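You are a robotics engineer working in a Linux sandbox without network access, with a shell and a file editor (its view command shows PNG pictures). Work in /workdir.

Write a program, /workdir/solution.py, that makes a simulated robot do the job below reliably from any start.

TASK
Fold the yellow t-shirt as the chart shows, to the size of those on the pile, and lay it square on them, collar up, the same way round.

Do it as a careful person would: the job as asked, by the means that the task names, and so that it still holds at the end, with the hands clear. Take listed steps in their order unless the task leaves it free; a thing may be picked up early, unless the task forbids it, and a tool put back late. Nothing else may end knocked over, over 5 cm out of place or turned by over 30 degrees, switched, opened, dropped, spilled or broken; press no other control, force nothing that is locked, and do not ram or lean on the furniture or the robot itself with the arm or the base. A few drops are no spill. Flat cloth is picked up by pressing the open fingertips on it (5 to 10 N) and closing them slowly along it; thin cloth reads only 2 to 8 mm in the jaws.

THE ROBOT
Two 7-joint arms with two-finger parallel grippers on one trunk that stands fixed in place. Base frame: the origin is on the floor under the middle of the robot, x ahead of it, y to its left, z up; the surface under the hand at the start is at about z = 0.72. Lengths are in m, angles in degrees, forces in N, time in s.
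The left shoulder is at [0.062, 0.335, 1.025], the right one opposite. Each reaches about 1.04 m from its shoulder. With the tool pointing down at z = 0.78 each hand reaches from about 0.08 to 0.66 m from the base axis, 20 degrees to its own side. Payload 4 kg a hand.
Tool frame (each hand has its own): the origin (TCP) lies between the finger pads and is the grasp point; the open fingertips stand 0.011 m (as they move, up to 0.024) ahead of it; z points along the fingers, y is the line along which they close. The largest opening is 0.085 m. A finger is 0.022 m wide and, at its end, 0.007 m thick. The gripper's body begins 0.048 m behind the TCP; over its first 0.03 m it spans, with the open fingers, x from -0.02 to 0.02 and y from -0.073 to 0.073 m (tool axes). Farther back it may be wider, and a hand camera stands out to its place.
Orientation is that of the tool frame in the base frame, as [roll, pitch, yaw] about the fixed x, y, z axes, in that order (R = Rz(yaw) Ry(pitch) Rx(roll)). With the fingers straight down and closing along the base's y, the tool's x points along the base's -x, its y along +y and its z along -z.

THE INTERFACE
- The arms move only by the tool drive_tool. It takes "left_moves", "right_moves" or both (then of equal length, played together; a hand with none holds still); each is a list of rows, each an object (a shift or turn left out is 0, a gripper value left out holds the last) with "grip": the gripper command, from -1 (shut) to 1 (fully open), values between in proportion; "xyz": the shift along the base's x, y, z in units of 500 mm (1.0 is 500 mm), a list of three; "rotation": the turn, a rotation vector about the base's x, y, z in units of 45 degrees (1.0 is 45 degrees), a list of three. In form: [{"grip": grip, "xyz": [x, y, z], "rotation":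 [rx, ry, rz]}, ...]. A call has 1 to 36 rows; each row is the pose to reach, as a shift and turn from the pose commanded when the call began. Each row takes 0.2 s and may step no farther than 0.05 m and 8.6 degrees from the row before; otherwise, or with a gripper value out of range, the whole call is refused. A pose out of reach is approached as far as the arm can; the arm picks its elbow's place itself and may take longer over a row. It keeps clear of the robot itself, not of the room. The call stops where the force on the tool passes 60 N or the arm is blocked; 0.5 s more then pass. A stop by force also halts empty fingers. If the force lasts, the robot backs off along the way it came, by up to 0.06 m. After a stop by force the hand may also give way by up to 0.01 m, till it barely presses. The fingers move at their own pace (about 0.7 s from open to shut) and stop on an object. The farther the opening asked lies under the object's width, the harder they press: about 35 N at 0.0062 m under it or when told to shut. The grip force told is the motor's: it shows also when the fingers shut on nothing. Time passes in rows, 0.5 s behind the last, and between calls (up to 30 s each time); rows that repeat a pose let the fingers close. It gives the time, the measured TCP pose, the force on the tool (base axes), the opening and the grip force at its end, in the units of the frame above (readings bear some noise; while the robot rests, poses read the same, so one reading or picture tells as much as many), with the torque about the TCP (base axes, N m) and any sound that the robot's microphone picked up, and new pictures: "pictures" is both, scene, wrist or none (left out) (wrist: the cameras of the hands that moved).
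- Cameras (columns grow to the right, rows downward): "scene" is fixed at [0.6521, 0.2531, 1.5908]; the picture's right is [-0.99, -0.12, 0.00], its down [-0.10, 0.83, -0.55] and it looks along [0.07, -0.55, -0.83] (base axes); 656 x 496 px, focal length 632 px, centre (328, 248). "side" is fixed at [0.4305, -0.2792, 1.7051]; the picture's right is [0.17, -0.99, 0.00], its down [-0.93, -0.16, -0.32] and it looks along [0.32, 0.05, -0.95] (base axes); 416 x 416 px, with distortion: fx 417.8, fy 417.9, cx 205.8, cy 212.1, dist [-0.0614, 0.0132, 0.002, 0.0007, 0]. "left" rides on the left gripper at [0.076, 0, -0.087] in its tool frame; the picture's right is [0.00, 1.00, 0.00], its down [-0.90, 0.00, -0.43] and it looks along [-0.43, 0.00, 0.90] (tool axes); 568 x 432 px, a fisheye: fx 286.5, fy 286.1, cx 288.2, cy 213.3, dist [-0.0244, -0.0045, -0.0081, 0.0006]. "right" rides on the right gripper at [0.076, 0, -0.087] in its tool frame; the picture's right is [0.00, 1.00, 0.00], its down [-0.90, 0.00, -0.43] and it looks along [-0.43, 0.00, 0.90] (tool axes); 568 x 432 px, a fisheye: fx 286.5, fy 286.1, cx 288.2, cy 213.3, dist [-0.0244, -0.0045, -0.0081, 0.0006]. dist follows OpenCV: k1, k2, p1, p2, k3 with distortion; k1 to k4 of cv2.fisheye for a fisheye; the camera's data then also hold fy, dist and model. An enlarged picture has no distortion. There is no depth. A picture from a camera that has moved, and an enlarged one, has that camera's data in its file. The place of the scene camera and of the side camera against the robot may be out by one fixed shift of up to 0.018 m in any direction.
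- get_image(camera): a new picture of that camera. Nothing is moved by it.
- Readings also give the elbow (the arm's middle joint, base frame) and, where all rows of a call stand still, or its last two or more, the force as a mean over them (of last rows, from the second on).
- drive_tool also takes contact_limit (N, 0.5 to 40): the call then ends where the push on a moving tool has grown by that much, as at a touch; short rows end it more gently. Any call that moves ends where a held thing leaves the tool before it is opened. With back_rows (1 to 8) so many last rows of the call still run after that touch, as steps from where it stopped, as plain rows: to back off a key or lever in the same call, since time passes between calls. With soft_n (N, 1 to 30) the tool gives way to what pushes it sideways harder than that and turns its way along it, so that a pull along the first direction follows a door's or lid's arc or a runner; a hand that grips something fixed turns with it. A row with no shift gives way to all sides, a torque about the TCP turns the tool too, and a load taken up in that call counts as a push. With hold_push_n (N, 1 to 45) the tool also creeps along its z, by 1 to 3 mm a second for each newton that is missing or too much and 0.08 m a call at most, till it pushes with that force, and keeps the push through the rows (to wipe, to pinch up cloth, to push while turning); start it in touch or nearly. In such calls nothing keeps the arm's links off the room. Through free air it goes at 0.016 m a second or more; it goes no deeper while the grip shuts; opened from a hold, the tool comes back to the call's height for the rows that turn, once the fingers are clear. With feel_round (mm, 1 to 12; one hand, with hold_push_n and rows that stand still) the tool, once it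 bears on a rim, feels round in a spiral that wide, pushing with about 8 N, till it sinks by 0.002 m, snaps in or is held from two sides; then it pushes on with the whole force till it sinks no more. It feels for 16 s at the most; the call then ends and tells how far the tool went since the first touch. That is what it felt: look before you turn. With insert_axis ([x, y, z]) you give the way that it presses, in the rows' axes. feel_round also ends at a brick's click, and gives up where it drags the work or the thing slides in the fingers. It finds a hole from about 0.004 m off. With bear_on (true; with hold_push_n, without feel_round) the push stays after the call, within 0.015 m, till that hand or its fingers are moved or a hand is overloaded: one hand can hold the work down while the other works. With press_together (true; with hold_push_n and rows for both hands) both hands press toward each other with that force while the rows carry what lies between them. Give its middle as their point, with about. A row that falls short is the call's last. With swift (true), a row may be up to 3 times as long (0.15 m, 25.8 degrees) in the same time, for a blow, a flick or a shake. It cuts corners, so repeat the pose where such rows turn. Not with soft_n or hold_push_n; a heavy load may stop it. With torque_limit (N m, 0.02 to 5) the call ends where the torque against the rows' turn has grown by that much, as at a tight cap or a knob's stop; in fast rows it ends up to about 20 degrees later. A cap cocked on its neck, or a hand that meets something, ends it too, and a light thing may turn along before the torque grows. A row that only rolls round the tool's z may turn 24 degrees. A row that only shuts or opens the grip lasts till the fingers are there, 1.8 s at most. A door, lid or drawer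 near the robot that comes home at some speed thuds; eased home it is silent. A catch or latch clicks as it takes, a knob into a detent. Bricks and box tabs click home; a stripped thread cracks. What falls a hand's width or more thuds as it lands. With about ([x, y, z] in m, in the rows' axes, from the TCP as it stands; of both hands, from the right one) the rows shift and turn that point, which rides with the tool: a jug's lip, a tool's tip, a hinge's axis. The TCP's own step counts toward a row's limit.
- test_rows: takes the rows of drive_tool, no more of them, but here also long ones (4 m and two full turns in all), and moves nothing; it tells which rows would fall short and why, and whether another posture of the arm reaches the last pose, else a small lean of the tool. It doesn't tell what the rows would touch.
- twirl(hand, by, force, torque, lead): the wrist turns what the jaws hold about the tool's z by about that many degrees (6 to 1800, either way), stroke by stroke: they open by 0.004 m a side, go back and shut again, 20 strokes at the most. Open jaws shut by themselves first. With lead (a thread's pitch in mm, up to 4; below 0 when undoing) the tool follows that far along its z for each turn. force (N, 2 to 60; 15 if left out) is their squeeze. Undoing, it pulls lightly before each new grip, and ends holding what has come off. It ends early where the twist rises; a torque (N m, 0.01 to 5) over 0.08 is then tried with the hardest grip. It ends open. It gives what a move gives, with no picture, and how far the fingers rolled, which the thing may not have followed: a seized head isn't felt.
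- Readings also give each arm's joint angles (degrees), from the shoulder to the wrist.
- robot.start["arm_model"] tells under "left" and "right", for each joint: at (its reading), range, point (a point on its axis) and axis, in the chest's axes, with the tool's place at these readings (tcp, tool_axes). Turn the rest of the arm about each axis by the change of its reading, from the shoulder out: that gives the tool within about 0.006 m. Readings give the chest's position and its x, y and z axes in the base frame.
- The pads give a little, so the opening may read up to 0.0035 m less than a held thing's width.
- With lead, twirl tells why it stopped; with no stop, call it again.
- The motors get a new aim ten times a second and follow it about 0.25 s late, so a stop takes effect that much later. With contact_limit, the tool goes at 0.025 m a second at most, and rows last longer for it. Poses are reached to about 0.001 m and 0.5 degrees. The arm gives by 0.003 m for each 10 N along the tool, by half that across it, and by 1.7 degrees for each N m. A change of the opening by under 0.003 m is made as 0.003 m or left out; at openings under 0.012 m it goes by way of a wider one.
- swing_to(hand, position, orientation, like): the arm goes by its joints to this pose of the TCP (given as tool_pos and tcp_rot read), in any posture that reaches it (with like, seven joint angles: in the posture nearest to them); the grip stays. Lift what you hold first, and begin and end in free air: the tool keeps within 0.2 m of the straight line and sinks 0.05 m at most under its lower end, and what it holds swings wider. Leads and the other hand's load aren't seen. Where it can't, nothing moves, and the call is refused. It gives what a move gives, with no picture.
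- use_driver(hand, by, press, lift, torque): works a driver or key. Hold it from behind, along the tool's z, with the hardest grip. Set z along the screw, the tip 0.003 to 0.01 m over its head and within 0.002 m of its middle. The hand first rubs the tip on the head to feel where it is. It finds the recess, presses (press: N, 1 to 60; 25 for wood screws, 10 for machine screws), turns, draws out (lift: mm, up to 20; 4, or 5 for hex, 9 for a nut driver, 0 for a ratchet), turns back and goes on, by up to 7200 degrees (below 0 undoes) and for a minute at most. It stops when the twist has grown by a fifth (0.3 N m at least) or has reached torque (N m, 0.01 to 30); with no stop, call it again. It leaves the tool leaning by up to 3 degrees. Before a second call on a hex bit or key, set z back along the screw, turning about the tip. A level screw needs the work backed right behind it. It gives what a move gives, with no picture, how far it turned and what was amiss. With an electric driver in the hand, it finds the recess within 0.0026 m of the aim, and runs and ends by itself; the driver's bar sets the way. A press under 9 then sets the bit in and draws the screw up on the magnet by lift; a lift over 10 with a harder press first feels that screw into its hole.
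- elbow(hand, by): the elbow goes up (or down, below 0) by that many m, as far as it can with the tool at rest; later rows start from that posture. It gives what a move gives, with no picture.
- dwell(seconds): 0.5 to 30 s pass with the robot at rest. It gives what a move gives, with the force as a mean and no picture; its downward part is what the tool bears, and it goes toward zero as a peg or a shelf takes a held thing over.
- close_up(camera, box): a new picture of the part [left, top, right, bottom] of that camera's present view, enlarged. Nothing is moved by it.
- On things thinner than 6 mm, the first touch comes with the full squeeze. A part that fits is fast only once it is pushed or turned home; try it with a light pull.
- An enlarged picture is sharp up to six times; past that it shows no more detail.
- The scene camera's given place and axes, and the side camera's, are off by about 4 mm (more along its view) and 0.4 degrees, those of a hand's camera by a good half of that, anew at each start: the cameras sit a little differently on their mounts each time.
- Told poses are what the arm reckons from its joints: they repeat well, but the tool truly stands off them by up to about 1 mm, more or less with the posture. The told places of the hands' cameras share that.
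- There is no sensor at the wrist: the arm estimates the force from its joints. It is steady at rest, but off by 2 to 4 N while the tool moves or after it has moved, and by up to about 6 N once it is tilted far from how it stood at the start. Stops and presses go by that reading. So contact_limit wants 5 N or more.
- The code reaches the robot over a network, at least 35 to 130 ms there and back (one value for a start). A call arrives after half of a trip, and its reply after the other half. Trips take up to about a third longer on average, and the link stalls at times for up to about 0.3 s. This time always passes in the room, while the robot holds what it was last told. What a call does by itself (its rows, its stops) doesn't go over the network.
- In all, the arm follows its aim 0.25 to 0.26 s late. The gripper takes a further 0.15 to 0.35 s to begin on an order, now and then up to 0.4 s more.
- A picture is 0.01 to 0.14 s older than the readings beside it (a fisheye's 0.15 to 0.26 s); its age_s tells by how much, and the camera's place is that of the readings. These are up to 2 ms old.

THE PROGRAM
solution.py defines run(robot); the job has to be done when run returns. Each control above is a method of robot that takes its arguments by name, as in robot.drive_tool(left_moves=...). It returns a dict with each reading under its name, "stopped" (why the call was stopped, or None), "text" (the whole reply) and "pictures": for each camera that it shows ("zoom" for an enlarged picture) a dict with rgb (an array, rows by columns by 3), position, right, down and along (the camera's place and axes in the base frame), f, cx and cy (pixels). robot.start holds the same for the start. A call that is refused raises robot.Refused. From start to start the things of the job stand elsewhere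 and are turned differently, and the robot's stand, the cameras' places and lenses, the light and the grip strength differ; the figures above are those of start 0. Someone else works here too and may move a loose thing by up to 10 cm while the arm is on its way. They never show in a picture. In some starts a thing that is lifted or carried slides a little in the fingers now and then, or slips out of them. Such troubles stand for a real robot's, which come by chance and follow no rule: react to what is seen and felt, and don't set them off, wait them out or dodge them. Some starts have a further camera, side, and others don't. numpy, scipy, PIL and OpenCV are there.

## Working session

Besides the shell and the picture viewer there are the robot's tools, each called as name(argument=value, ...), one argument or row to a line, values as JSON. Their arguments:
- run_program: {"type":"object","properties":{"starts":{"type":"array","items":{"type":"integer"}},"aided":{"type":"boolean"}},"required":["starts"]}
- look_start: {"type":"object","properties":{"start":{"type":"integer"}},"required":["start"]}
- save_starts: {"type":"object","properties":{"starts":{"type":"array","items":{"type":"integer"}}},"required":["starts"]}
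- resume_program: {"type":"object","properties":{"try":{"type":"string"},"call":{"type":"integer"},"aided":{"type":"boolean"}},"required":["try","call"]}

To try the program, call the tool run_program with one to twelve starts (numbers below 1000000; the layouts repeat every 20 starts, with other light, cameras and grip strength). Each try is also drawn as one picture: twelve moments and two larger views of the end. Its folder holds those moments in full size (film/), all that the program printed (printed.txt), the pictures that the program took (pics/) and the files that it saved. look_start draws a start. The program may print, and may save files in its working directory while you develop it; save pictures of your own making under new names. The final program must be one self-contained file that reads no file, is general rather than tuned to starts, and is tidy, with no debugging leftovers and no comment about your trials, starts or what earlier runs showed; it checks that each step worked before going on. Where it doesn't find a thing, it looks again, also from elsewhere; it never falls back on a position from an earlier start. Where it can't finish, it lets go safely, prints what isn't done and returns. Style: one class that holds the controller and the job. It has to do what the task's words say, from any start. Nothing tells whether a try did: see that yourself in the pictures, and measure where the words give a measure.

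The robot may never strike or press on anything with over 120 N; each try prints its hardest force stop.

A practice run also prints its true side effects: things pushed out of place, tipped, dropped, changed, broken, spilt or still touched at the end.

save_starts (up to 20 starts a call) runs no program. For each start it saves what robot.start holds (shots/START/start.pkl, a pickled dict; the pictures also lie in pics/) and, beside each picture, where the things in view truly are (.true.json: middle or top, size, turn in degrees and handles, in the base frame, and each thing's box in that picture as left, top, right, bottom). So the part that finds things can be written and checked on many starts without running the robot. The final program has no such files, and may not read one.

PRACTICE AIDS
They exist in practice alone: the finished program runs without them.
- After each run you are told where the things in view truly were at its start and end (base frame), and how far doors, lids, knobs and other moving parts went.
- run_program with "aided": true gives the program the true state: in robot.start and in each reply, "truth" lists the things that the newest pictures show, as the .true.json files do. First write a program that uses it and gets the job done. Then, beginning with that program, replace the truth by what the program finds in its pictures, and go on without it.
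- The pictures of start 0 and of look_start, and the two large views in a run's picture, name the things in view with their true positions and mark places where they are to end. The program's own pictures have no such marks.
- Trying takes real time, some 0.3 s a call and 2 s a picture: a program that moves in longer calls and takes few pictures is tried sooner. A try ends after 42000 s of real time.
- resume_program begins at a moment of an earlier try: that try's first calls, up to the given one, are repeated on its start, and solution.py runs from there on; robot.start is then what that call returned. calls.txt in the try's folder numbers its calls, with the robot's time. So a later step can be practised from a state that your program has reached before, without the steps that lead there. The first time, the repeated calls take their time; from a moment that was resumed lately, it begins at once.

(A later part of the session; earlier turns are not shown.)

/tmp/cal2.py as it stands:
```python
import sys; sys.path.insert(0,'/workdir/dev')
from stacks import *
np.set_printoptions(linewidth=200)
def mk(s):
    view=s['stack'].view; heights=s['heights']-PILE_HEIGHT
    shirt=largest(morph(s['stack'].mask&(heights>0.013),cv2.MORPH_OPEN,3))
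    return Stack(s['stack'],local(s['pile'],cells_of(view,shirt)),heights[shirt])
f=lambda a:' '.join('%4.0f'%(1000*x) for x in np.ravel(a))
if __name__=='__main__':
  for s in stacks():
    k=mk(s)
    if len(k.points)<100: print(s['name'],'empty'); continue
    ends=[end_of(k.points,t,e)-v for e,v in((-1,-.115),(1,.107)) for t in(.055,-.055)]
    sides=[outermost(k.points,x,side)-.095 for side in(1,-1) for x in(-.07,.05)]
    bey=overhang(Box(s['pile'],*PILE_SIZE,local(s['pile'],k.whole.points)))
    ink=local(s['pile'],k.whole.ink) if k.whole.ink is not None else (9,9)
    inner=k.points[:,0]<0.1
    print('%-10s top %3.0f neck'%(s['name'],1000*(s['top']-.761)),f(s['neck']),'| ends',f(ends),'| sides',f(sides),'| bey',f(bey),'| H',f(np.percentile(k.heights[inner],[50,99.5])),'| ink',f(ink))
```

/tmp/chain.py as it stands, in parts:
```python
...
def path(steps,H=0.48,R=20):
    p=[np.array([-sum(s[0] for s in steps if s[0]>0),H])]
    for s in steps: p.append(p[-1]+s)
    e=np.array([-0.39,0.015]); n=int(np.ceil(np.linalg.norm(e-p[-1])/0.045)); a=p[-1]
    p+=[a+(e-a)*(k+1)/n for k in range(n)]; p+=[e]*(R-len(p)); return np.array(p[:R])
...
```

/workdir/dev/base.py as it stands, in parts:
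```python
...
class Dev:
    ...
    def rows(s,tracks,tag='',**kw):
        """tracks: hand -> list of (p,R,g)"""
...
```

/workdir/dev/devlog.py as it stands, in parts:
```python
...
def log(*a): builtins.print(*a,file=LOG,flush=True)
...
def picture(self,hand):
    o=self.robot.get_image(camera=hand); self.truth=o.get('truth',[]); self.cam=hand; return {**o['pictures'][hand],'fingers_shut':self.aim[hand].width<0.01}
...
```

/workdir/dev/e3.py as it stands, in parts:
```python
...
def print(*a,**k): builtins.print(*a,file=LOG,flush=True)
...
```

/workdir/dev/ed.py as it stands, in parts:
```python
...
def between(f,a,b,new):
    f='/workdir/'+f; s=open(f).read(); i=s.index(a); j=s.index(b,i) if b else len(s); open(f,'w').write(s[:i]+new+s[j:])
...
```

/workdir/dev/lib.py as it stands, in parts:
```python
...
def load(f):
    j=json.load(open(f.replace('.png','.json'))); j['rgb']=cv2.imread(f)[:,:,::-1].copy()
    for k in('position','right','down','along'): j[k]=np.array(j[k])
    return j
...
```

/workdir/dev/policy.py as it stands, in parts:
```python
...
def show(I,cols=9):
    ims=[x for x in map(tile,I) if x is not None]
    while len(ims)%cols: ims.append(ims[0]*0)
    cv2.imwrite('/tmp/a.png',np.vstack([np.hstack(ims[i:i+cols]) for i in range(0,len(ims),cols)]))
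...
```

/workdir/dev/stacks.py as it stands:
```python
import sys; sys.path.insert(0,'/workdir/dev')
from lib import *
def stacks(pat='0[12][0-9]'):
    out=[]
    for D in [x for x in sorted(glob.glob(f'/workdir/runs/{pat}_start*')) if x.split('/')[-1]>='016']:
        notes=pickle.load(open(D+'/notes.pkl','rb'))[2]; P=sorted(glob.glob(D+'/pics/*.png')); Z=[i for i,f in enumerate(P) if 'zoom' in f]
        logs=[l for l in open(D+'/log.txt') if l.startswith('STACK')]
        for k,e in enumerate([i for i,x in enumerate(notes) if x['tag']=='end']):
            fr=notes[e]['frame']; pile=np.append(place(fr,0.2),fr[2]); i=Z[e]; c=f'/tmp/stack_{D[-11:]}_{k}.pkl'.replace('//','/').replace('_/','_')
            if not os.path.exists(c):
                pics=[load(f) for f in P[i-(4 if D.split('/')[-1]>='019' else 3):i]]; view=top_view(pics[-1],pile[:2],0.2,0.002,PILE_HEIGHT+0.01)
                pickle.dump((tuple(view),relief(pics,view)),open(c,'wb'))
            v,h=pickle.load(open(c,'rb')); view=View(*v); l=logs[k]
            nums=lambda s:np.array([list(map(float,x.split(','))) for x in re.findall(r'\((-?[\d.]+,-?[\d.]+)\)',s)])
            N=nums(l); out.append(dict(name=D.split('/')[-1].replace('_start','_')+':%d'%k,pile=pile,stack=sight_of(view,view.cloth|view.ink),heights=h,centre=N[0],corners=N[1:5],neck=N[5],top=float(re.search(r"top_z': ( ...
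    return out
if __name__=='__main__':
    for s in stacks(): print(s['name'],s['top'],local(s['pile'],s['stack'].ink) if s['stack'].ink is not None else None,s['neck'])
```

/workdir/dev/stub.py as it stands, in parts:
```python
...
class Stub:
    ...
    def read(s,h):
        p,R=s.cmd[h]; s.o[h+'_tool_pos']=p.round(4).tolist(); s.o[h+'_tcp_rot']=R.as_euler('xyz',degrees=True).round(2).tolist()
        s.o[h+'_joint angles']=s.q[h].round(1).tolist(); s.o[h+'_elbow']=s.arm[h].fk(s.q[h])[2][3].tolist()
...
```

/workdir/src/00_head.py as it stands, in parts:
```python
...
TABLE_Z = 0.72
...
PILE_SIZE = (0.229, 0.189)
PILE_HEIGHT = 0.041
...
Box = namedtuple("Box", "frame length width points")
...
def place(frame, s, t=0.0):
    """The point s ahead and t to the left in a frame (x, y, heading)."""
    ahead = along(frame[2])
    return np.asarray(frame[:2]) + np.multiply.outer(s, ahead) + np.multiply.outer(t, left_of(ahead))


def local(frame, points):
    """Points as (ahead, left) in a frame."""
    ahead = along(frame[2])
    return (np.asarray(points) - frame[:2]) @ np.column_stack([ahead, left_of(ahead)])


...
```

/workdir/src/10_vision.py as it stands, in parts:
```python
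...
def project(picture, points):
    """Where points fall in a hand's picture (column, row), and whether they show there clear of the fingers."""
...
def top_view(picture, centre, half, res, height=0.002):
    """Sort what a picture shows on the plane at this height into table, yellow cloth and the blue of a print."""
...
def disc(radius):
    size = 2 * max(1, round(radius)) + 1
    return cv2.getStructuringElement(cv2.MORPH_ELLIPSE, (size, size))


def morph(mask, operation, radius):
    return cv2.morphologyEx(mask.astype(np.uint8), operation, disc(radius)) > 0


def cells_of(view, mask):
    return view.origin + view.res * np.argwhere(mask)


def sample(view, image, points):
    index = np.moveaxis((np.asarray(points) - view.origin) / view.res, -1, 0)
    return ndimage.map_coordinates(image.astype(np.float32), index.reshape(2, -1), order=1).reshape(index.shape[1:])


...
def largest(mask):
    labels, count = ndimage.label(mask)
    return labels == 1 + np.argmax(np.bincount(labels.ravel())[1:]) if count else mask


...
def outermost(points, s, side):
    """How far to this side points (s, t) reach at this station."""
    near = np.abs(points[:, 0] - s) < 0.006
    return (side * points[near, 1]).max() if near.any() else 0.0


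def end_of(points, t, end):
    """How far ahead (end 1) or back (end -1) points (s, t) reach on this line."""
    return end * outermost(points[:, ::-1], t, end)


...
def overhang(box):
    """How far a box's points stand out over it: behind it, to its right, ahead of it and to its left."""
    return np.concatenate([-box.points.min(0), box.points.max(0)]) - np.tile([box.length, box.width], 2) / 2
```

View /tmp/a.png

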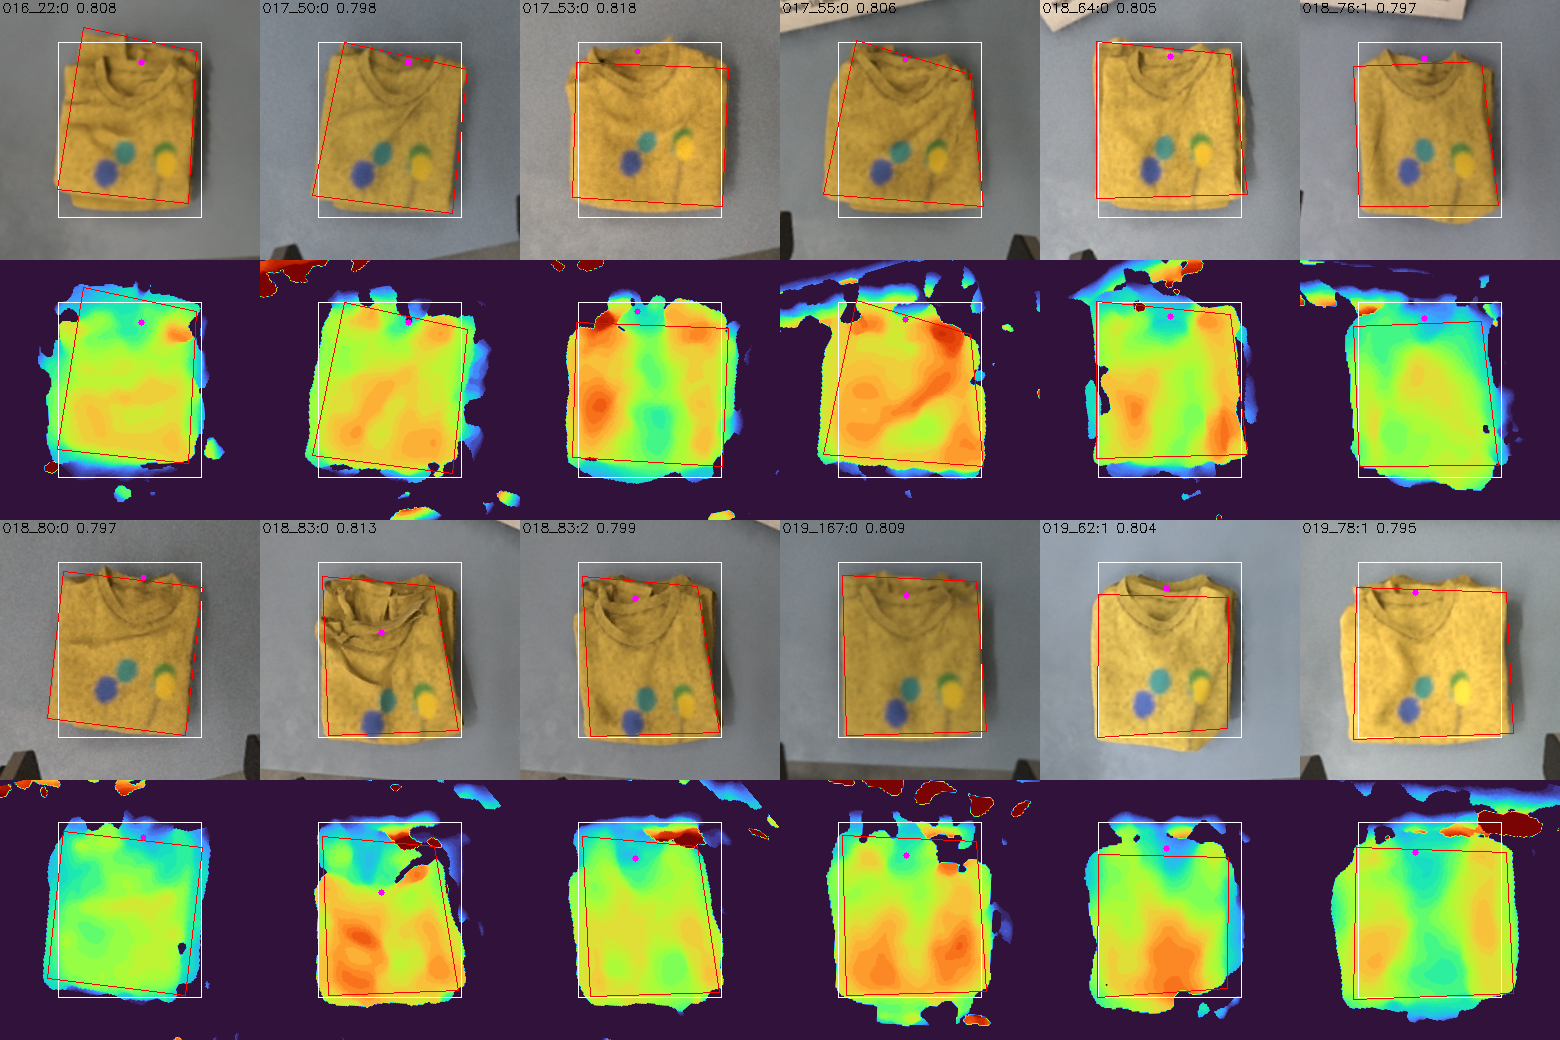

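```bash
cd /workdir; cat > /tmp/ref.py <<'E'
import sys; sys.path.insert(0,'/workdir/dev')
from stacks import *
def rect(f,pile,h,W=380):
    p=load(f); st=np.linspace(0.14,-0.14,W); S,T=np.meshgrid(st,st,indexing='ij'); xy=place(pile,S,T)
    c,r,_=project(p,np.dstack([xy,np.full(S.shape,TABLE_Z+h)])); return cv2.remap(p['rgb'][:,:,::-1].copy(),c.astype('f4'),r.astype('f4'),cv2.INTER_CUBIC)
if __name__=='__main__':
    S={s['name']:s for s in stacks()}; cols=[]
    for n in sys.argv[1:]:
        s=S[n]; s0=S[n[:-1]+'0']; P=sorted(glob.glob(os.path.dirname(s['zoom'])+'/*.png')); i=P.index(s0['zoom'])-(5 if n>='019' else 4)
        while 'zoom' in P[i]: i-=1
        cols.append(np.vstack([rect(P[i],s['pile'],0.041),rect(s['pics'][-1],s['pile'],0.066),rect(s['pics'][-2],s['pile'],0.066)]))
    cv2.imwrite('/tmp/a.png',np.hstack(cols))
E
python3 /tmp/ref.py 019_71:0 019_66:0 019_89:0 019_167:0
```

```text
(no output)
```

View /tmp/a.png

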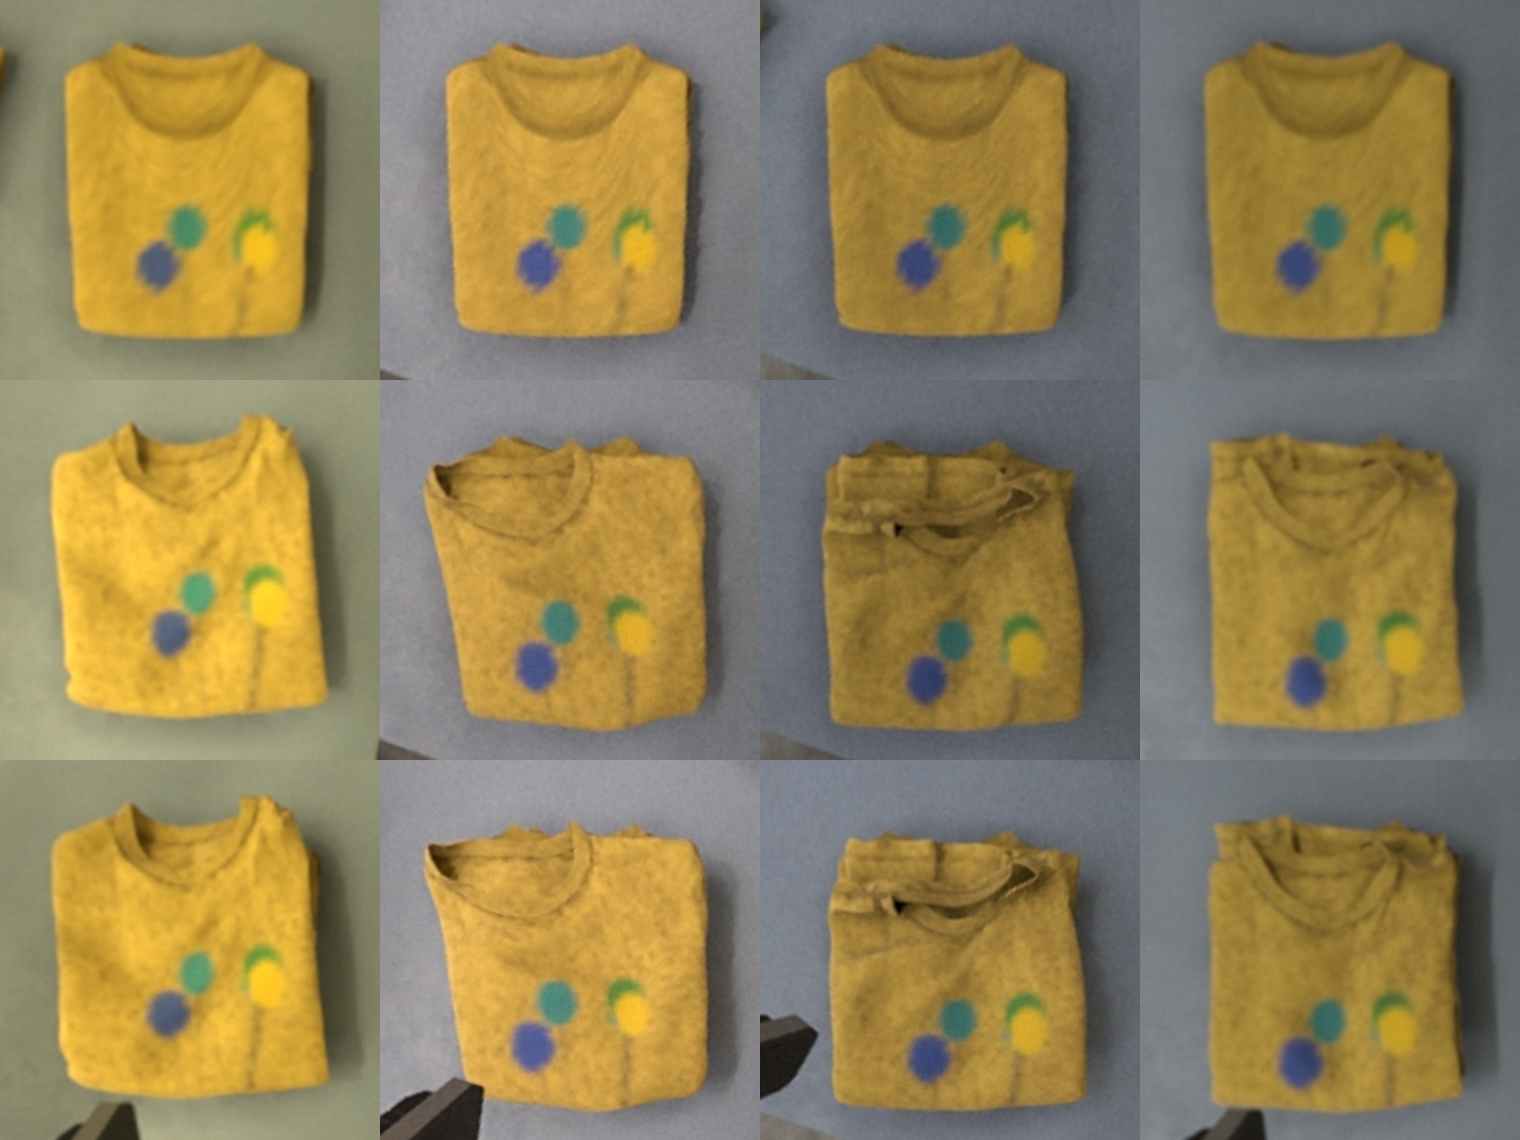

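```bash
cd /workdir; cat > /tmp/neck.py <<'E'
import sys; sys.path.insert(0,'/workdir/dev'); sys.path.insert(0,'/tmp')
from stacks import *
from cal2 import mk
def shade_of(pictures,frame,height,res=0.001,half=0.16):
    steps=np.arange(-half,half,res); pts=place(frame,*np.meshgrid(steps,steps,indexing='ij'))
    pts=np.dstack([pts,np.full(pts.shape[:2],TABLE_Z+height)])
    return np.mean([cv2.remap(np.log(p['rgb'][...,:2].astype(np.float32).sum(2)+10),*np.float32(project(p,pts)[:2]),cv2.INTER_CUBIC) for p in pictures],0)
def find_neck(shade,SIG=1.8,SAT=0.004,EXP=2.0,END=85):
    g=lambda o:ndimage.gaussian_filter(shade,SIG,order=o)*SIG**2
    ss,st,tt=g((2,0)),g((1,1)),g((0,2))
    best=(-9,)
    for half in(0.048,0.052,0.056,0.06):
      for depth in(0.05,0.057,0.064):
        t=np.sin(np.radians(np.linspace(-END,END,41))); s=depth*(1-np.cos(np.radians(np.linspace(-END,END,41))))
        s=0.7*s+0.3*depth*t**2
        P=np.column_stack([s,half*t])
        for turn in(-16,-8,0,8,16):
            Q=place((0,0,turn),*P.T); d=np.gradient(Q,axis=0); n=np.column_stack([d[:,1],-d[:,0]])/np.linalg.norm(d,axis=1,keepdims=True)
            tot=0
            for (a,b),(i,j) in zip(n,np.round(Q/0.001).astype(int)):
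                w=(slice(150+i,240+i),slice(100+j,220+j)) if 240+i<=320 else None
                tot=tot+np.tanh((a*a*ss[w]+2*a*b*st[w]+b*b*tt[w])/SAT)
            tot/=len(Q); i,j=np.unravel_index(tot.argmax(),tot.shape)
            if tot[i,j]>best[0]: best=(tot[i,j],np.array([i-10,j-60])*0.001,turn,half,depth,Q)
    return best
if __name__=='__main__':
  T=[]
  for s in stacks():
    k=mk(s)
    if abs(end_of(k.points,0.055,-1)+.115)>.03: continue
    pics=[load(f) for f in s['pics']]; sh=shade_of(pics,s['pile'],PILE_HEIGHT+np.median(k.heights)-0.004)
    sc,c,turn,half,depth,Q=find_neck(sh); nk=place((*c,turn),0.055)
    print('%-10s top %3.0f neck %4.0f %4.0f | score %.2f found %4.0f %4.0f turn %3d half %.3f depth %.3f | err %4.0f %4.0f'%(s['name'],1000*(s['top']-.761),*1000*s['neck'],sc,*1000*nk,turn,half,depth,*1000*(nk-s['neck'])),flush=True)
    im=cv2.cvtColor(np.uint8(np.clip((sh-np.median(sh[100:220,100:220]))*400+150,0,255)),cv2.COLOR_GRAY2BGR)
    for p in (Q+c)[::3]: cv2.circle(im,(int(p[1]*1000+160),int(p[0]*1000+160)),1,(0,0,255),-1)
    im=im[::-1,::-1][20:180,50:270].copy(); cv2.putText(im,'%s %.2f'%(s['name'],sc),(2,155),0,.45,(255,0,0),1); T.append(im)
  while len(T)%7: T.append(T[0]*0)
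  cv2.imwrite('/tmp/a.png',np.vstack([np.hstack(T[i:i+7]) for i in range(0,len(T),7)]))
E
python3 /tmp/neck.py
```

```text
016_22:0   top  47 neck   89  -15 | score 0.93 found   85   -4 turn -16 half 0.052 depth 0.050 | err   -4   11
016_24:0   top  65 neck   51  -16 | score 0.92 found   81   -5 turn -16 half 0.056 depth 0.064 | err   30   11
016_25:0   top  60 neck   47    2 | score 0.57 found  107  -12 turn  -8 half 0.052 depth 0.050 | err   60  -14
016_32:0   top  41 neck   81   11 | score 0.85 found   86    0 turn   0 half 0.048 depth 0.064 | err    5  -11
017_39:0   top  38 neck   95   -1 | score 0.94 found   86    2 turn   0 half 0.056 depth 0.064 | err   -9    3
017_39:1   top  37 neck  100    0 | score 0.93 found   97    4 turn   0 half 0.052 depth 0.050 | err   -3    4
017_44:0   top  62 neck  -31  -88 | score 0.68 found   48   -1 turn  16 half 0.048 depth 0.050 | err   79   87
017_44:1   top  60 neck  -28  -87 | score 0.71 found   59   17 turn   8 half 0.048 depth 0.064 | err   87  104
017_44:2   top  77 neck   78  -84 | score 0.71 found   90  -52 turn   8 half 0.048 depth 0.057 | err   12   32
017_50:0   top  37 neck   89  -24 | score 0.99 found   85  -12 turn  -8 half 0.056 depth 0.064 | err   -4   12
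017_50:1   top  38 neck  107  -27 | score 0.99 found  116  -18 turn  -8 half 0.052 depth 0.050 | err    9    9
017_53:0   top  57 neck  103   17 | score 0.89 found   99   12 turn   0 half 0.052 depth 0.050 | err   -4   -5
017_55:0   top  45 neck   93    6 | score 0.92 found   87    5 turn   8 half 0.052 depth 0.050 | err   -6   -1
017_60:0   top  57 neck   60   -5 | score 0.65 found   95   -4 turn  16 half 0.052 depth 0.050 | err   35    1
018_61:0   top  43 neck   88  -11 | score 0.84 found   79   -5 turn   0 half 0.060 depth 0.064 | err   -9    6
018_61:1   top  32 neck   88   -9 | score 0.94 found   81   -1 turn   0 half 0.052 depth 0.057 | err   -7    8
018_64:0   top  44 neck   97   -1 | score 0.94 found   95    3 turn  -8 half 0.052 depth 0.057 | err   -2    4
018_73:0   top  36 neck   97   -8 | score 0.96 found   87    2 turn  -8 half 0.056 depth 0.057 | err  -10   10
018_73:1   top  34 neck  102  -16 | score 0.98 found   96   -8 turn -16 half 0.048 depth 0.064 | err   -6    8
018_76:0   top  52 neck   83   11 | score 1.00 found   89   15 turn   8 half 0.052 depth 0.050 | err    6    4
018_76:1   top  36 neck   94    7 | score 0.97 found   96   10 turn   8 half 0.052 depth 0.050 | err    2    3
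018_80:0   top  36 neck   95  -18 | score 0.99 found   88  -15 turn   8 half 0.056 depth 0.057 | err   -7    3
018_83:0   top  52 neck   23   11 | score 0.81 found   48   15 turn -16 half 0.048 depth 0.050 | err   25    4
018_83:1   top  38 neck   66   20 | score 0.97 found   57   20 turn   8 half 0.056 depth 0.050 | err   -9   -0
018_83:2   top  38 neck   67   19 | score 1.00 found   59   18 turn   0 half 0.056 depth 0.057 | err   -8   -1
019_167:0  top  48 neck   71    5 | score 0.96 found   68    3 turn   8 half 0.056 depth 0.050 | err   -3   -2
019_62:0   top  51 neck   81    1 | score 0.87 found   75    4 turn   8 half 0.060 depth 0.057 | err   -6    3
019_62:1   top  43 neck   81    4 | score 0.97 found   77   13 turn   8 half 0.052 depth 0.057 | err   -4    9
019_62:2   top  43 neck   81    4 | score 1.00 found   78   13 turn   8 half 0.052 depth 0.057 | err   -3    9
019_65:0   top  66 neck   52   -1 | score 0.50 found   47  -52 turn  -8 half 0.056 depth 0.057 | err   -5  -51
019_65:1   top  32 neck  106    3 | score 0.94 found  102   12 turn  -8 half 0.052 depth 0.064 | err   -4    9
019_65:2   top  31 neck  106    3 | score 0.83 found  103   13 turn   0 half 0.052 depth 0.064 | err   -3   10
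019_66:0   top  37 neck   84   45 | score 0.92 found   78   38 turn  -8 half 0.056 depth 0.050 | err   -6   -7
019_71:0   top  39 neck   99   -4 | score 0.97 found  103    5 turn   0 half 0.052 depth 0.050 | err    4    9
019_71:1   top  34 neck  100   -3 | score 0.95 found  103    5 turn   8 half 0.052 depth 0.057 | err    3    8
019_71:2   top  34 neck  101   -3 | score 0.89 found  105    5 turn   0 half 0.052 depth 0.057 | err    4    8
019_74:0   top  45 neck   49   18 | score 0.89 found   74   15 turn   0 half 0.060 depth 0.057 | err   25   -3
019_74:1   top  52 neck  118   31 | score 0.81 found  129   50 turn  16 half 0.048 depth 0.050 | err   11   19
019_78:0   top  34 neck   73   16 | score 0.92 found   70   16 turn   0 half 0.048 depth 0.057 | err   -3    0
019_78:1   top  34 neck   75   19 | score 0.88 found   66   16 turn   8 half 0.048 depth 0.064 | err   -9   -3
019_78:2   top  33 neck   75   19 | score 0.82 found   67   15 turn   0 half 0.048 depth 0.064 | err   -8   -4
019_89:0   top  47 neck   34   -6 | score 0.74 found   66   -1 turn   0 half 0.048 depth 0.050 | err   32    5
019_89:1   top  35 neck   83    0 | score 0.77 found   69    2 turn   8 half 0.048 depth 0.050 | err  -14    2
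019_89:2   top  35 neck   83    0 | score 0.83 found   70    3 turn   8 half 0.052 depth 0.057 | err  -13    3
```

View /tmp/a.png

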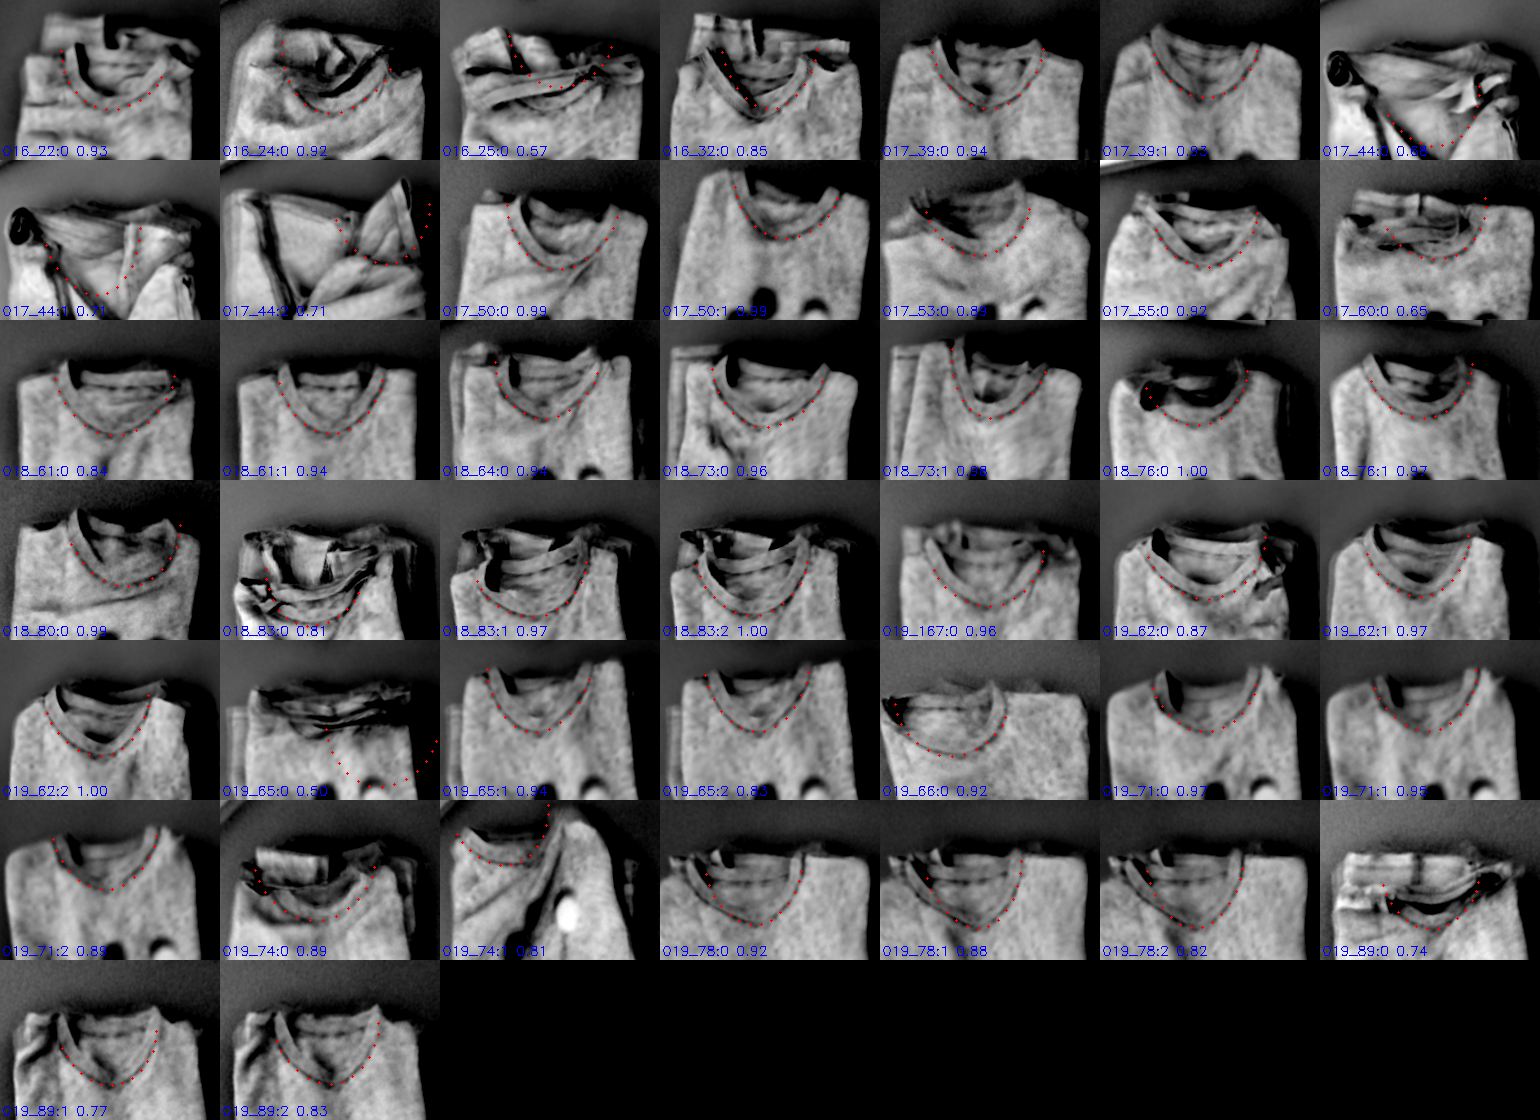

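```bash
cd /workdir; cat > /tmp/ed1.py <<'E'
from ed import *
between(V,'def relief(pictures, view):','def disc(radius):','''def shade_of(picture):
    return np.log(cv2.GaussianBlur(picture["rgb"].astype(np.float32).sum(2), (0, 0), 0.7) + 10)


def laid_out(image, picture, places, height):
    """What an image, taken as this picture was, shows at these places on the plane at this height."""
    points = np.dstack([places, np.full(places.shape[:2], TABLE_Z + height)])
    return cv2.remap(image, *np.float32(project(picture, points)[:2]), cv2.INTER_LINEAR)


def relief(pictures, view):
    """The height of the cloth at each cell of a view: that at which the pictures' grain agrees best, where it does agree."""
    def blurred(image, sigma):
        return cv2.GaussianBlur(image, (0, 0), sigma)

    def on_cloth(picture, flat, height):
        camera = picture["position"]
        behind = camera[:2] + (places - camera[:2]) / (1 - height / (camera[2] - TABLE_Z))
        return sample(flat, flat.cloth | ~flat.seen, behind) > 0.5

    places = cells_of(view, np.ones_like(view.seen)).reshape(*view.seen.shape, 2)
    flats = [top_view(picture, places.mean((0, 1)), 0.3, view.res, 0) for picture in pictures]
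    flats = [flat._replace(cloth=morph(ndimage.binary_fill_holes(flat.cloth | flat.ink), cv2.MORPH_DILATE, 1)) for flat in flats]
    grains = [shade - blurred(shade, 4) for shade in map(shade_of, pictures)]
    heights = np.arange(0.02, 0.13, 0.002)
    agreement = []
    for height in heights:
        seen = [laid_out(grain, picture, places, height) for picture, grain in zip(pictures, grains)]
        seen = [grain / np.sqrt(blurred(grain ** 2, 2) + 1e-5) for grain in seen]
        inside = np.all([on_cloth(picture, flat, height) for picture, flat in zip(pictures, flats)], 0)
        agreement.append(inside * blurred(np.mean([a * b for a, b in itertools.combinations(seen, 2)], 0), 4))
    return np.where(np.max(agreement, 0) > 0.3, heights[np.argmax(agreement, 0)], 0.0)


def find_neck(pictures, frame, height):
    """Where in a folded shirt's frame the back of its neck lies, going by the dark seam of its collar; None if that does not show."""
    steps = np.arange(-160, 160) * 0.001
    places = place(frame, *np.meshgrid(steps, steps, indexing="ij"))
    shade = np.mean([laid_out(shade_of(picture), picture, places, height) for picture in pictures], 0)
    bends = [1000 * ndimage.gaussian_filter(shade, 1.7, order) for order in ((2, 0), (1, 1), (0, 2))]
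    arc = np.radians(np.linspace(-85, 85, 41))
    best = (0.72, None)
    for half, depth, pointed, turn in itertools.product((48, 53, 58), (50, 57, 64), (0.2, 0.7), (-12, 0, 12)):
        seam = place((0, 0, turn), depth * (1 - np.cos(arc) + pointed * np.cos(arc) * (1 - np.cos(arc))) - 59, half * np.sin(arc))
        score = 0
        for (i, j), (a, b) in zip(np.round(seam).astype(int), map(unit, np.gradient(seam, axis=0))):
            window = np.s_[205 + i:295 + i, 100 + j:220 + j]
            score += np.tanh(b * b * bends[0][window] - 2 * a * b * bends[1][window] + a * a * bends[2][window]) / len(arc)
        if score.max() > best[0]:
            best = (score.max(), steps[np.add(np.unravel_index(score.argmax(), score.shape), (205, 100))])
    return best[1]


''')
E
PYTHONPATH=dev python3 /tmp/ed1.py; cat dev/ed.py; rm /tmp/stack_*.pkl; sed -i 's/pics=P\[i-3:i\]/pics=P[i-(4 if D.split("\/")[-1]>="019" else 3):i]/' dev/stacks.py
cat > /tmp/cal2.py <<'E'
import sys; sys.path.insert(0,'/workdir/dev')
from stacks import *
def mk(s):
    view=s['stack'].view; heights=s['heights']-PILE_HEIGHT
    shirt=largest(morph(s['stack'].mask&(heights>0.013),cv2.MORPH_OPEN,3))
    return s['stack'],local(s['pile'],cells_of(view,shirt)),heights[shirt]
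f=lambda a:' '.join('%4.0f'%(1000*x) for x in np.ravel(a))
if __name__=='__main__':
  for s in stacks():
    whole,points,heights=mk(s)
    if len(points)<100: print(s['name'],'empty'); continue
    ends=[end_of(points,t,e)-v for e,v in((-1,-.115),(1,.107)) for t in(.055,-.055)]
    if max(ends[:2])>.03: continue
    sides=[outermost(points,x,side)-.095 for side in(1,-1) for x in(-.07,.05)]
    bey=overhang(Box(s['pile'],*PILE_SIZE,local(s['pile'],whole.points)))
    ink=local(s['pile'],whole.ink) if whole.ink is not None else (.999,.999)
    nk=find_neck([load(x) for x in s['pics']],s['pile'],PILE_HEIGHT+np.median(heights)-0.004)
    print('%-9s top %2.0f'%(s['name'],1000*(s['top']-.761)),f(s['neck']),'|',f(nk) if nk is not None else '    none ','|ends',f(ends),'|sides',f(sides),'|box',f(np.percentile(points,[1,99],axis=0).T-[[-.112,.108],[-.092,.092]]),'|bey',f(bey),'|H',f(np.percentile(heights,[50,99.5])),'|ink',f(ink[:1]),flush=True)
E
time python3 /tmp/cal2.py
```

```text
def sub(f,a,b,n=1):
    f='/workdir/'+f; s=open(f).read(); assert s.count(a)>=1,(f,a); open(f,'w').write(s.replace(a,b) if n==0 else s.replace(a,b,n))
def between(f,a,b,new):
    f='/workdir/'+f; s=open(f).read(); i=s.index(a); j=s.index(b,i) if b else len(s); open(f,'w').write(s[:i]+new+s[j:])
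H,V,M,U,S,F,J,D='src/00_head.py','src/10_vision.py','src/20_motion.py','src/30_survey.py','src/40_spread.py','src/50_fold.py','src/60_job.py','dev/devlog.py'
016_22:0  top 47   89  -15 |   89   -4 |ends   22   19   -1    4 |sides    4  -10  -13   -9 |box   18   -2    9    1 |bey   -8   -1   15    6 |H   27   39 |ink  -57
016_24:0  top 65   51  -16 |   85   -5 |ends   18   10  -31  -27 |sides   11  -10    0    4 |box   13   -7   -4    9 |bey   -7    6   11   13 |H   29   55 |ink  -58
016_25:0  top 60   47    2 |     none  |ends   16    7    8  -25 |sides   -2  -11   -5    3 |box    9   -1   -2   -3 |bey   -6    5    4    4 |H   33   47 |ink  -59
016_32:0  top 41   81   11 |   78   11 |ends   13   15   19   -0 |sides    1   -0    2   -0 |box   11   10   -1    3 |bey   -6    4   14    7 |H   29   43 |ink  -72
017_39:0  top 38   95   -1 |   90    0 |ends    9   10  -10   -9 |sides   15    5   -4   -0 |box    5  -14   -2   12 |bey   -0   14  -10   18 |H   25   35 |ink  -60
017_39:1  top 37  100    0 |  100    5 |ends   17    8   -2   -9 |sides   13    5   -4   -0 |box    9  -14   -2   12 |bey   -2   14    2   18 |H   25   33 |ink  -52
017_44:0  top 62  -31  -88 |   45   -3 |ends   -9  -24  -25  -42 |sides   -7    6    5  -19 |box  -21  -24   -2    5 |bey   38   10  -13   13 |H   31   57 |ink  999
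017_44:1  top 60  -28  -87 |   50    3 |ends   -9  -19 -130  -24 |sides  -27  -97    3  -29 |box  -19  -24   -2  -20 |bey   37   12  -14   13 |H   31   55 |ink  999
017_50:0  top 37   89  -24 |   89  -13 |ends   14   15    5  -17 |sides    8   -9  -12    1 |box   10   -7    0    3 |bey   -6    7   -1   10 |H   31   39 |ink  -58
017_53:0  top 57  103   17 |  102   14 |ends   15    9   -1    2 |sides    4   10    2    9 |box    9   -2   -7    6 |bey   -6   10   10   17 |H   31   51 |ink  -43
017_55:0  top 45   93    6 |   93    6 |ends   12   10    6  -21 |sides   18    8   -3  -11 |box   11   -4    4   14 |bey   -5    0   -0   21 |H   35   49 |ink  -55
017_60:0  top 57   60   -5 |     none  |ends   21   15    2   -7 |sides   -8   -1    4   14 |box   13   -2  -12   -3 |bey   -7   16    2    4 |H   33   55 |ink  -48
018_61:0  top 43   88  -11 |   83   -6 |ends   -3   -5  -16  -17 |sides   -7   -7   -8  -14 |box   -7  -21    8   -6 |bey   10   -6  -13   -2 |H   21   33 |ink  -70
018_61:1  top 32   88   -9 |   84    0 |ends   -3   -7  -18  -13 |sides   -7   -6   -9   -4 |box   -8  -20    4   -5 |bey   10   -3  -14   -4 |H   21   29 |ink  -71
018_64:0  top 44   97   -1 |   99    2 |ends   20   20    4   -4 |sides   -1    2    1   -8 |box   16   -4    4    1 |bey   -8    7    9    8 |H   29   43 |ink  -53
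018_73:0  top 36   97   -8 |   91    0 |ends   10    1   10   -8 |sides   13    6  -12   -4 |box    4    0    8    9 |bey    0   -1    5   18 |H   29   37 |ink  -58
018_73:1  top 34  102  -16 |   99   -8 |ends   18    1   16   -7 |sides    8    7  -13   -2 |box    5    6    4    7 |bey    0    2   11   14 |H   27   37 |ink  -41
018_76:0  top 52   83   11 |   94   16 |ends    0   -6  -32  -70 |sides   -4  -20  -10  -50 |box   -5  -26   16   -1 |bey    7   -2  -15    5 |H   23   37 |ink  -64
018_76:1  top 36   94    7 |   99   10 |ends    4   -6   -2  -28 |sides   -6    2   -9  -34 |box   -4  -15   12   -0 |bey    9   -2   -7    3 |H   25   33 |ink  -55
018_80:0  top 36   95  -18 |   92  -15 |ends   13    4   -8  -46 |sides   10  -23  -26  -10 |box    6  -11   12    6 |bey   -2   -1   -4   13 |H   23   29 |ink  -52
018_83:0  top 52   23   11 |   52   20 |ends   -4   -3  -14  -42 |sides   -7  -11   -4  -23 |box   -5  -25    6   -4 |bey   10    3  -13    6 |H   33   45 |ink  999
018_83:1  top 38   66   20 |   61   20 |ends   -4   -5  -17  -30 |sides   -9    4   -5  -19 |box   -7  -25    6    0 |bey   11    3  -13    8 |H   29   35 |ink  999
018_83:2  top 38   67   19 |   63   18 |ends   -4   -6  -12  -25 |sides   -9    4   -5  -20 |box   -7  -22    7    1 |bey   11    3  -14    8 |H   27   35 |ink  999
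019_167:0 top 48   71    5 |   71    2 |ends   -1   -0   -8  -45 |sides   -7   -3    3   -0 |box   -3  -17   -3   -5 |bey    5    7  -10   -2 |H   33   43 |ink  -84
019_62:0  top 51   81    1 |   81    5 |ends   -4    7  -17  -34 |sides   -2   -2  -15  -15 |box   -6  -25   18    2 |bey   18   -4  -14    5 |H   31   51 |ink  -69
019_62:1  top 43   81    4 |   82   12 |ends   -8    7  -14  -22 |sides   -0   -1  -21  -15 |box   -8  -24   18    4 |bey   19   -8  -13   11 |H   27   43 |ink  -72
019_62:2  top 43   81    4 |   82   12 |ends   -8    5  -10  -20 |sides   -0    3  -20  -15 |box   -9  -23   18    5 |bey   20   -4  -14    8 |H   29   43 |ink  -72
019_65:0  top 66   52   -1 |     none  |ends    8   17  -17  -23 |sides  -11   -1    7   -8 |box    8  -25   -2    3 |bey   -6    8  -12   12 |H   31   57 |ink  -48
019_65:1  top 32  106    3 |  106   12 |ends    7   14    4   14 |sides  -13    4    7   -8 |box    8    3   -2    4 |bey   -6    9    7   12 |H   25   33 |ink  -49
019_65:2  top 31  106    3 |  106   13 |ends    7   12    0   12 |sides  -13    4    7   -5 |box    8    2   -2    5 |bey   -6    9    7   12 |H   27   33 |ink  -49
019_66:0  top 37   84   45 |   82   38 |ends   10    9  -29  -17 |sides  -11   13    9    5 |box    4  -23   -8    4 |bey    6   11  -12   15 |H   23   35 |ink  -72
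019_71:0  top 39   99   -4 |  105    4 |ends    9    9   -3    4 |sides   -5    8    8   -2 |box    7   -7   -5    5 |bey   -4   10    5   10 |H   29   43 |ink  -46
019_71:1  top 34  100   -3 |  106    4 |ends    7    9   -5    3 |sides   -8    8    6   -5 |box    6   -7   -3    5 |bey   -3    8    1   12 |H   29   35 |ink  -49
019_71:2  top 34  101   -3 |  108    4 |ends    7    9   -7    7 |sides   -8    9    6   -5 |box    7   -6   -3    5 |bey   -4    8    3   12 |H   27   35 |ink  -47
019_74:0  top 45   49   18 |   76   13 |ends    2    4  -15  -40 |sides   12   -2   -6  -15 |box   -7  -23    7   10 |bey   15   -3  -15   15 |H   27   41 |ink  -72
019_78:0  top 34   73   16 |   75   22 |ends   -6    1  -13  -21 |sides   16   22   11    8 |box   -7  -25  -10   21 |bey    9   13  -14   24 |H   25   35 |ink  -77
019_78:1  top 34   75   19 |   71   16 |ends   -8   -5  -15  -17 |sides   15   22   10    6 |box   -8  -24   -8   21 |bey   10   11  -14   25 |H   25   37 |ink  -79
019_78:2  top 33   75   19 |   70   16 |ends   -8    2  -13  -18 |sides   15   22   10    7 |box   -6  -24   -8   21 |bey   10   11  -14   25 |H   25   35 |ink  -80
019_89:0  top 47   34   -6 |   89   -7 |ends   13   -1  -45  -44 |sides   -6   -7   -1  -33 |box   -4  -51   -5   -6 |bey    6    9  -16    1 |H   21   31 |ink  -82
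019_89:1  top 35   83    0 |   73    2 |ends   16   -3  -20  -17 |sides   -7   -3    6   -2 |box   -5  -27   -6   -2 |bey    7    9  -15    2 |H   23   33 |ink  -81
019_89:2  top 35   83    0 |   74    3 |ends   14   -4  -21  -17 |sides   -7   -2    5   -3 |box   -5  -27   -5   -1 |bey    8    7  -16    1 |H   21   33 |ink  -82
real	0m41.903s
user	0m41.283s
sys	0m0.633s
```

```bash
cd /workdir; cat > /tmp/z.py <<'E'
import sys; sys.path.insert(0,'/workdir/dev'); sys.path.insert(0,'/tmp')
from stacks import *
from ref import rect
S={s['name']:s for s in stacks()}; rows=[]
for n in('019_167:0','019_74:0','018_80:0'):
    s=S[n]; rows.append(np.hstack([rect(f,s['pile'],0.066,310) for f in s['pics'][-4:]+[s['zoom']]*(5-len(s['pics']))]))
print(open(s['zoom'].replace('.png','.json')).read(),cv2.imread(s['zoom']).shape,open(s['pics'][-1].replace('.png','.json')).read())
cv2.imwrite('/tmp/a.png',np.vstack(rows))
E
python3 /tmp/z.py
```

```text
{"position": [0.633, -0.4351, 1.1804], "right": [-0.1796, -0.9837, 0.0034], "down": [-0.9837, 0.1796, 0.0012], "along": [-0.0018, -0.0031, -1.0], "f": 565.0, "cx": 281.6, "cy": 437.9, "age_s": 0.231} (568, 568, 3) {"position": [0.6333, -0.4346, 1.1804], "right": [-0.1796, -0.9837, 0.004], "down": [-0.9837, 0.1796, 0.0013], "along": [-0.002, -0.0037, -1.0], "f": 286.5, "cx": 288.2, "cy": 213.3, "fy": 286.1, "dist": [-0.0244, -0.0045, -0.0081, 0.0006], "model": "fisheye", "age_s": 0.236}
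```

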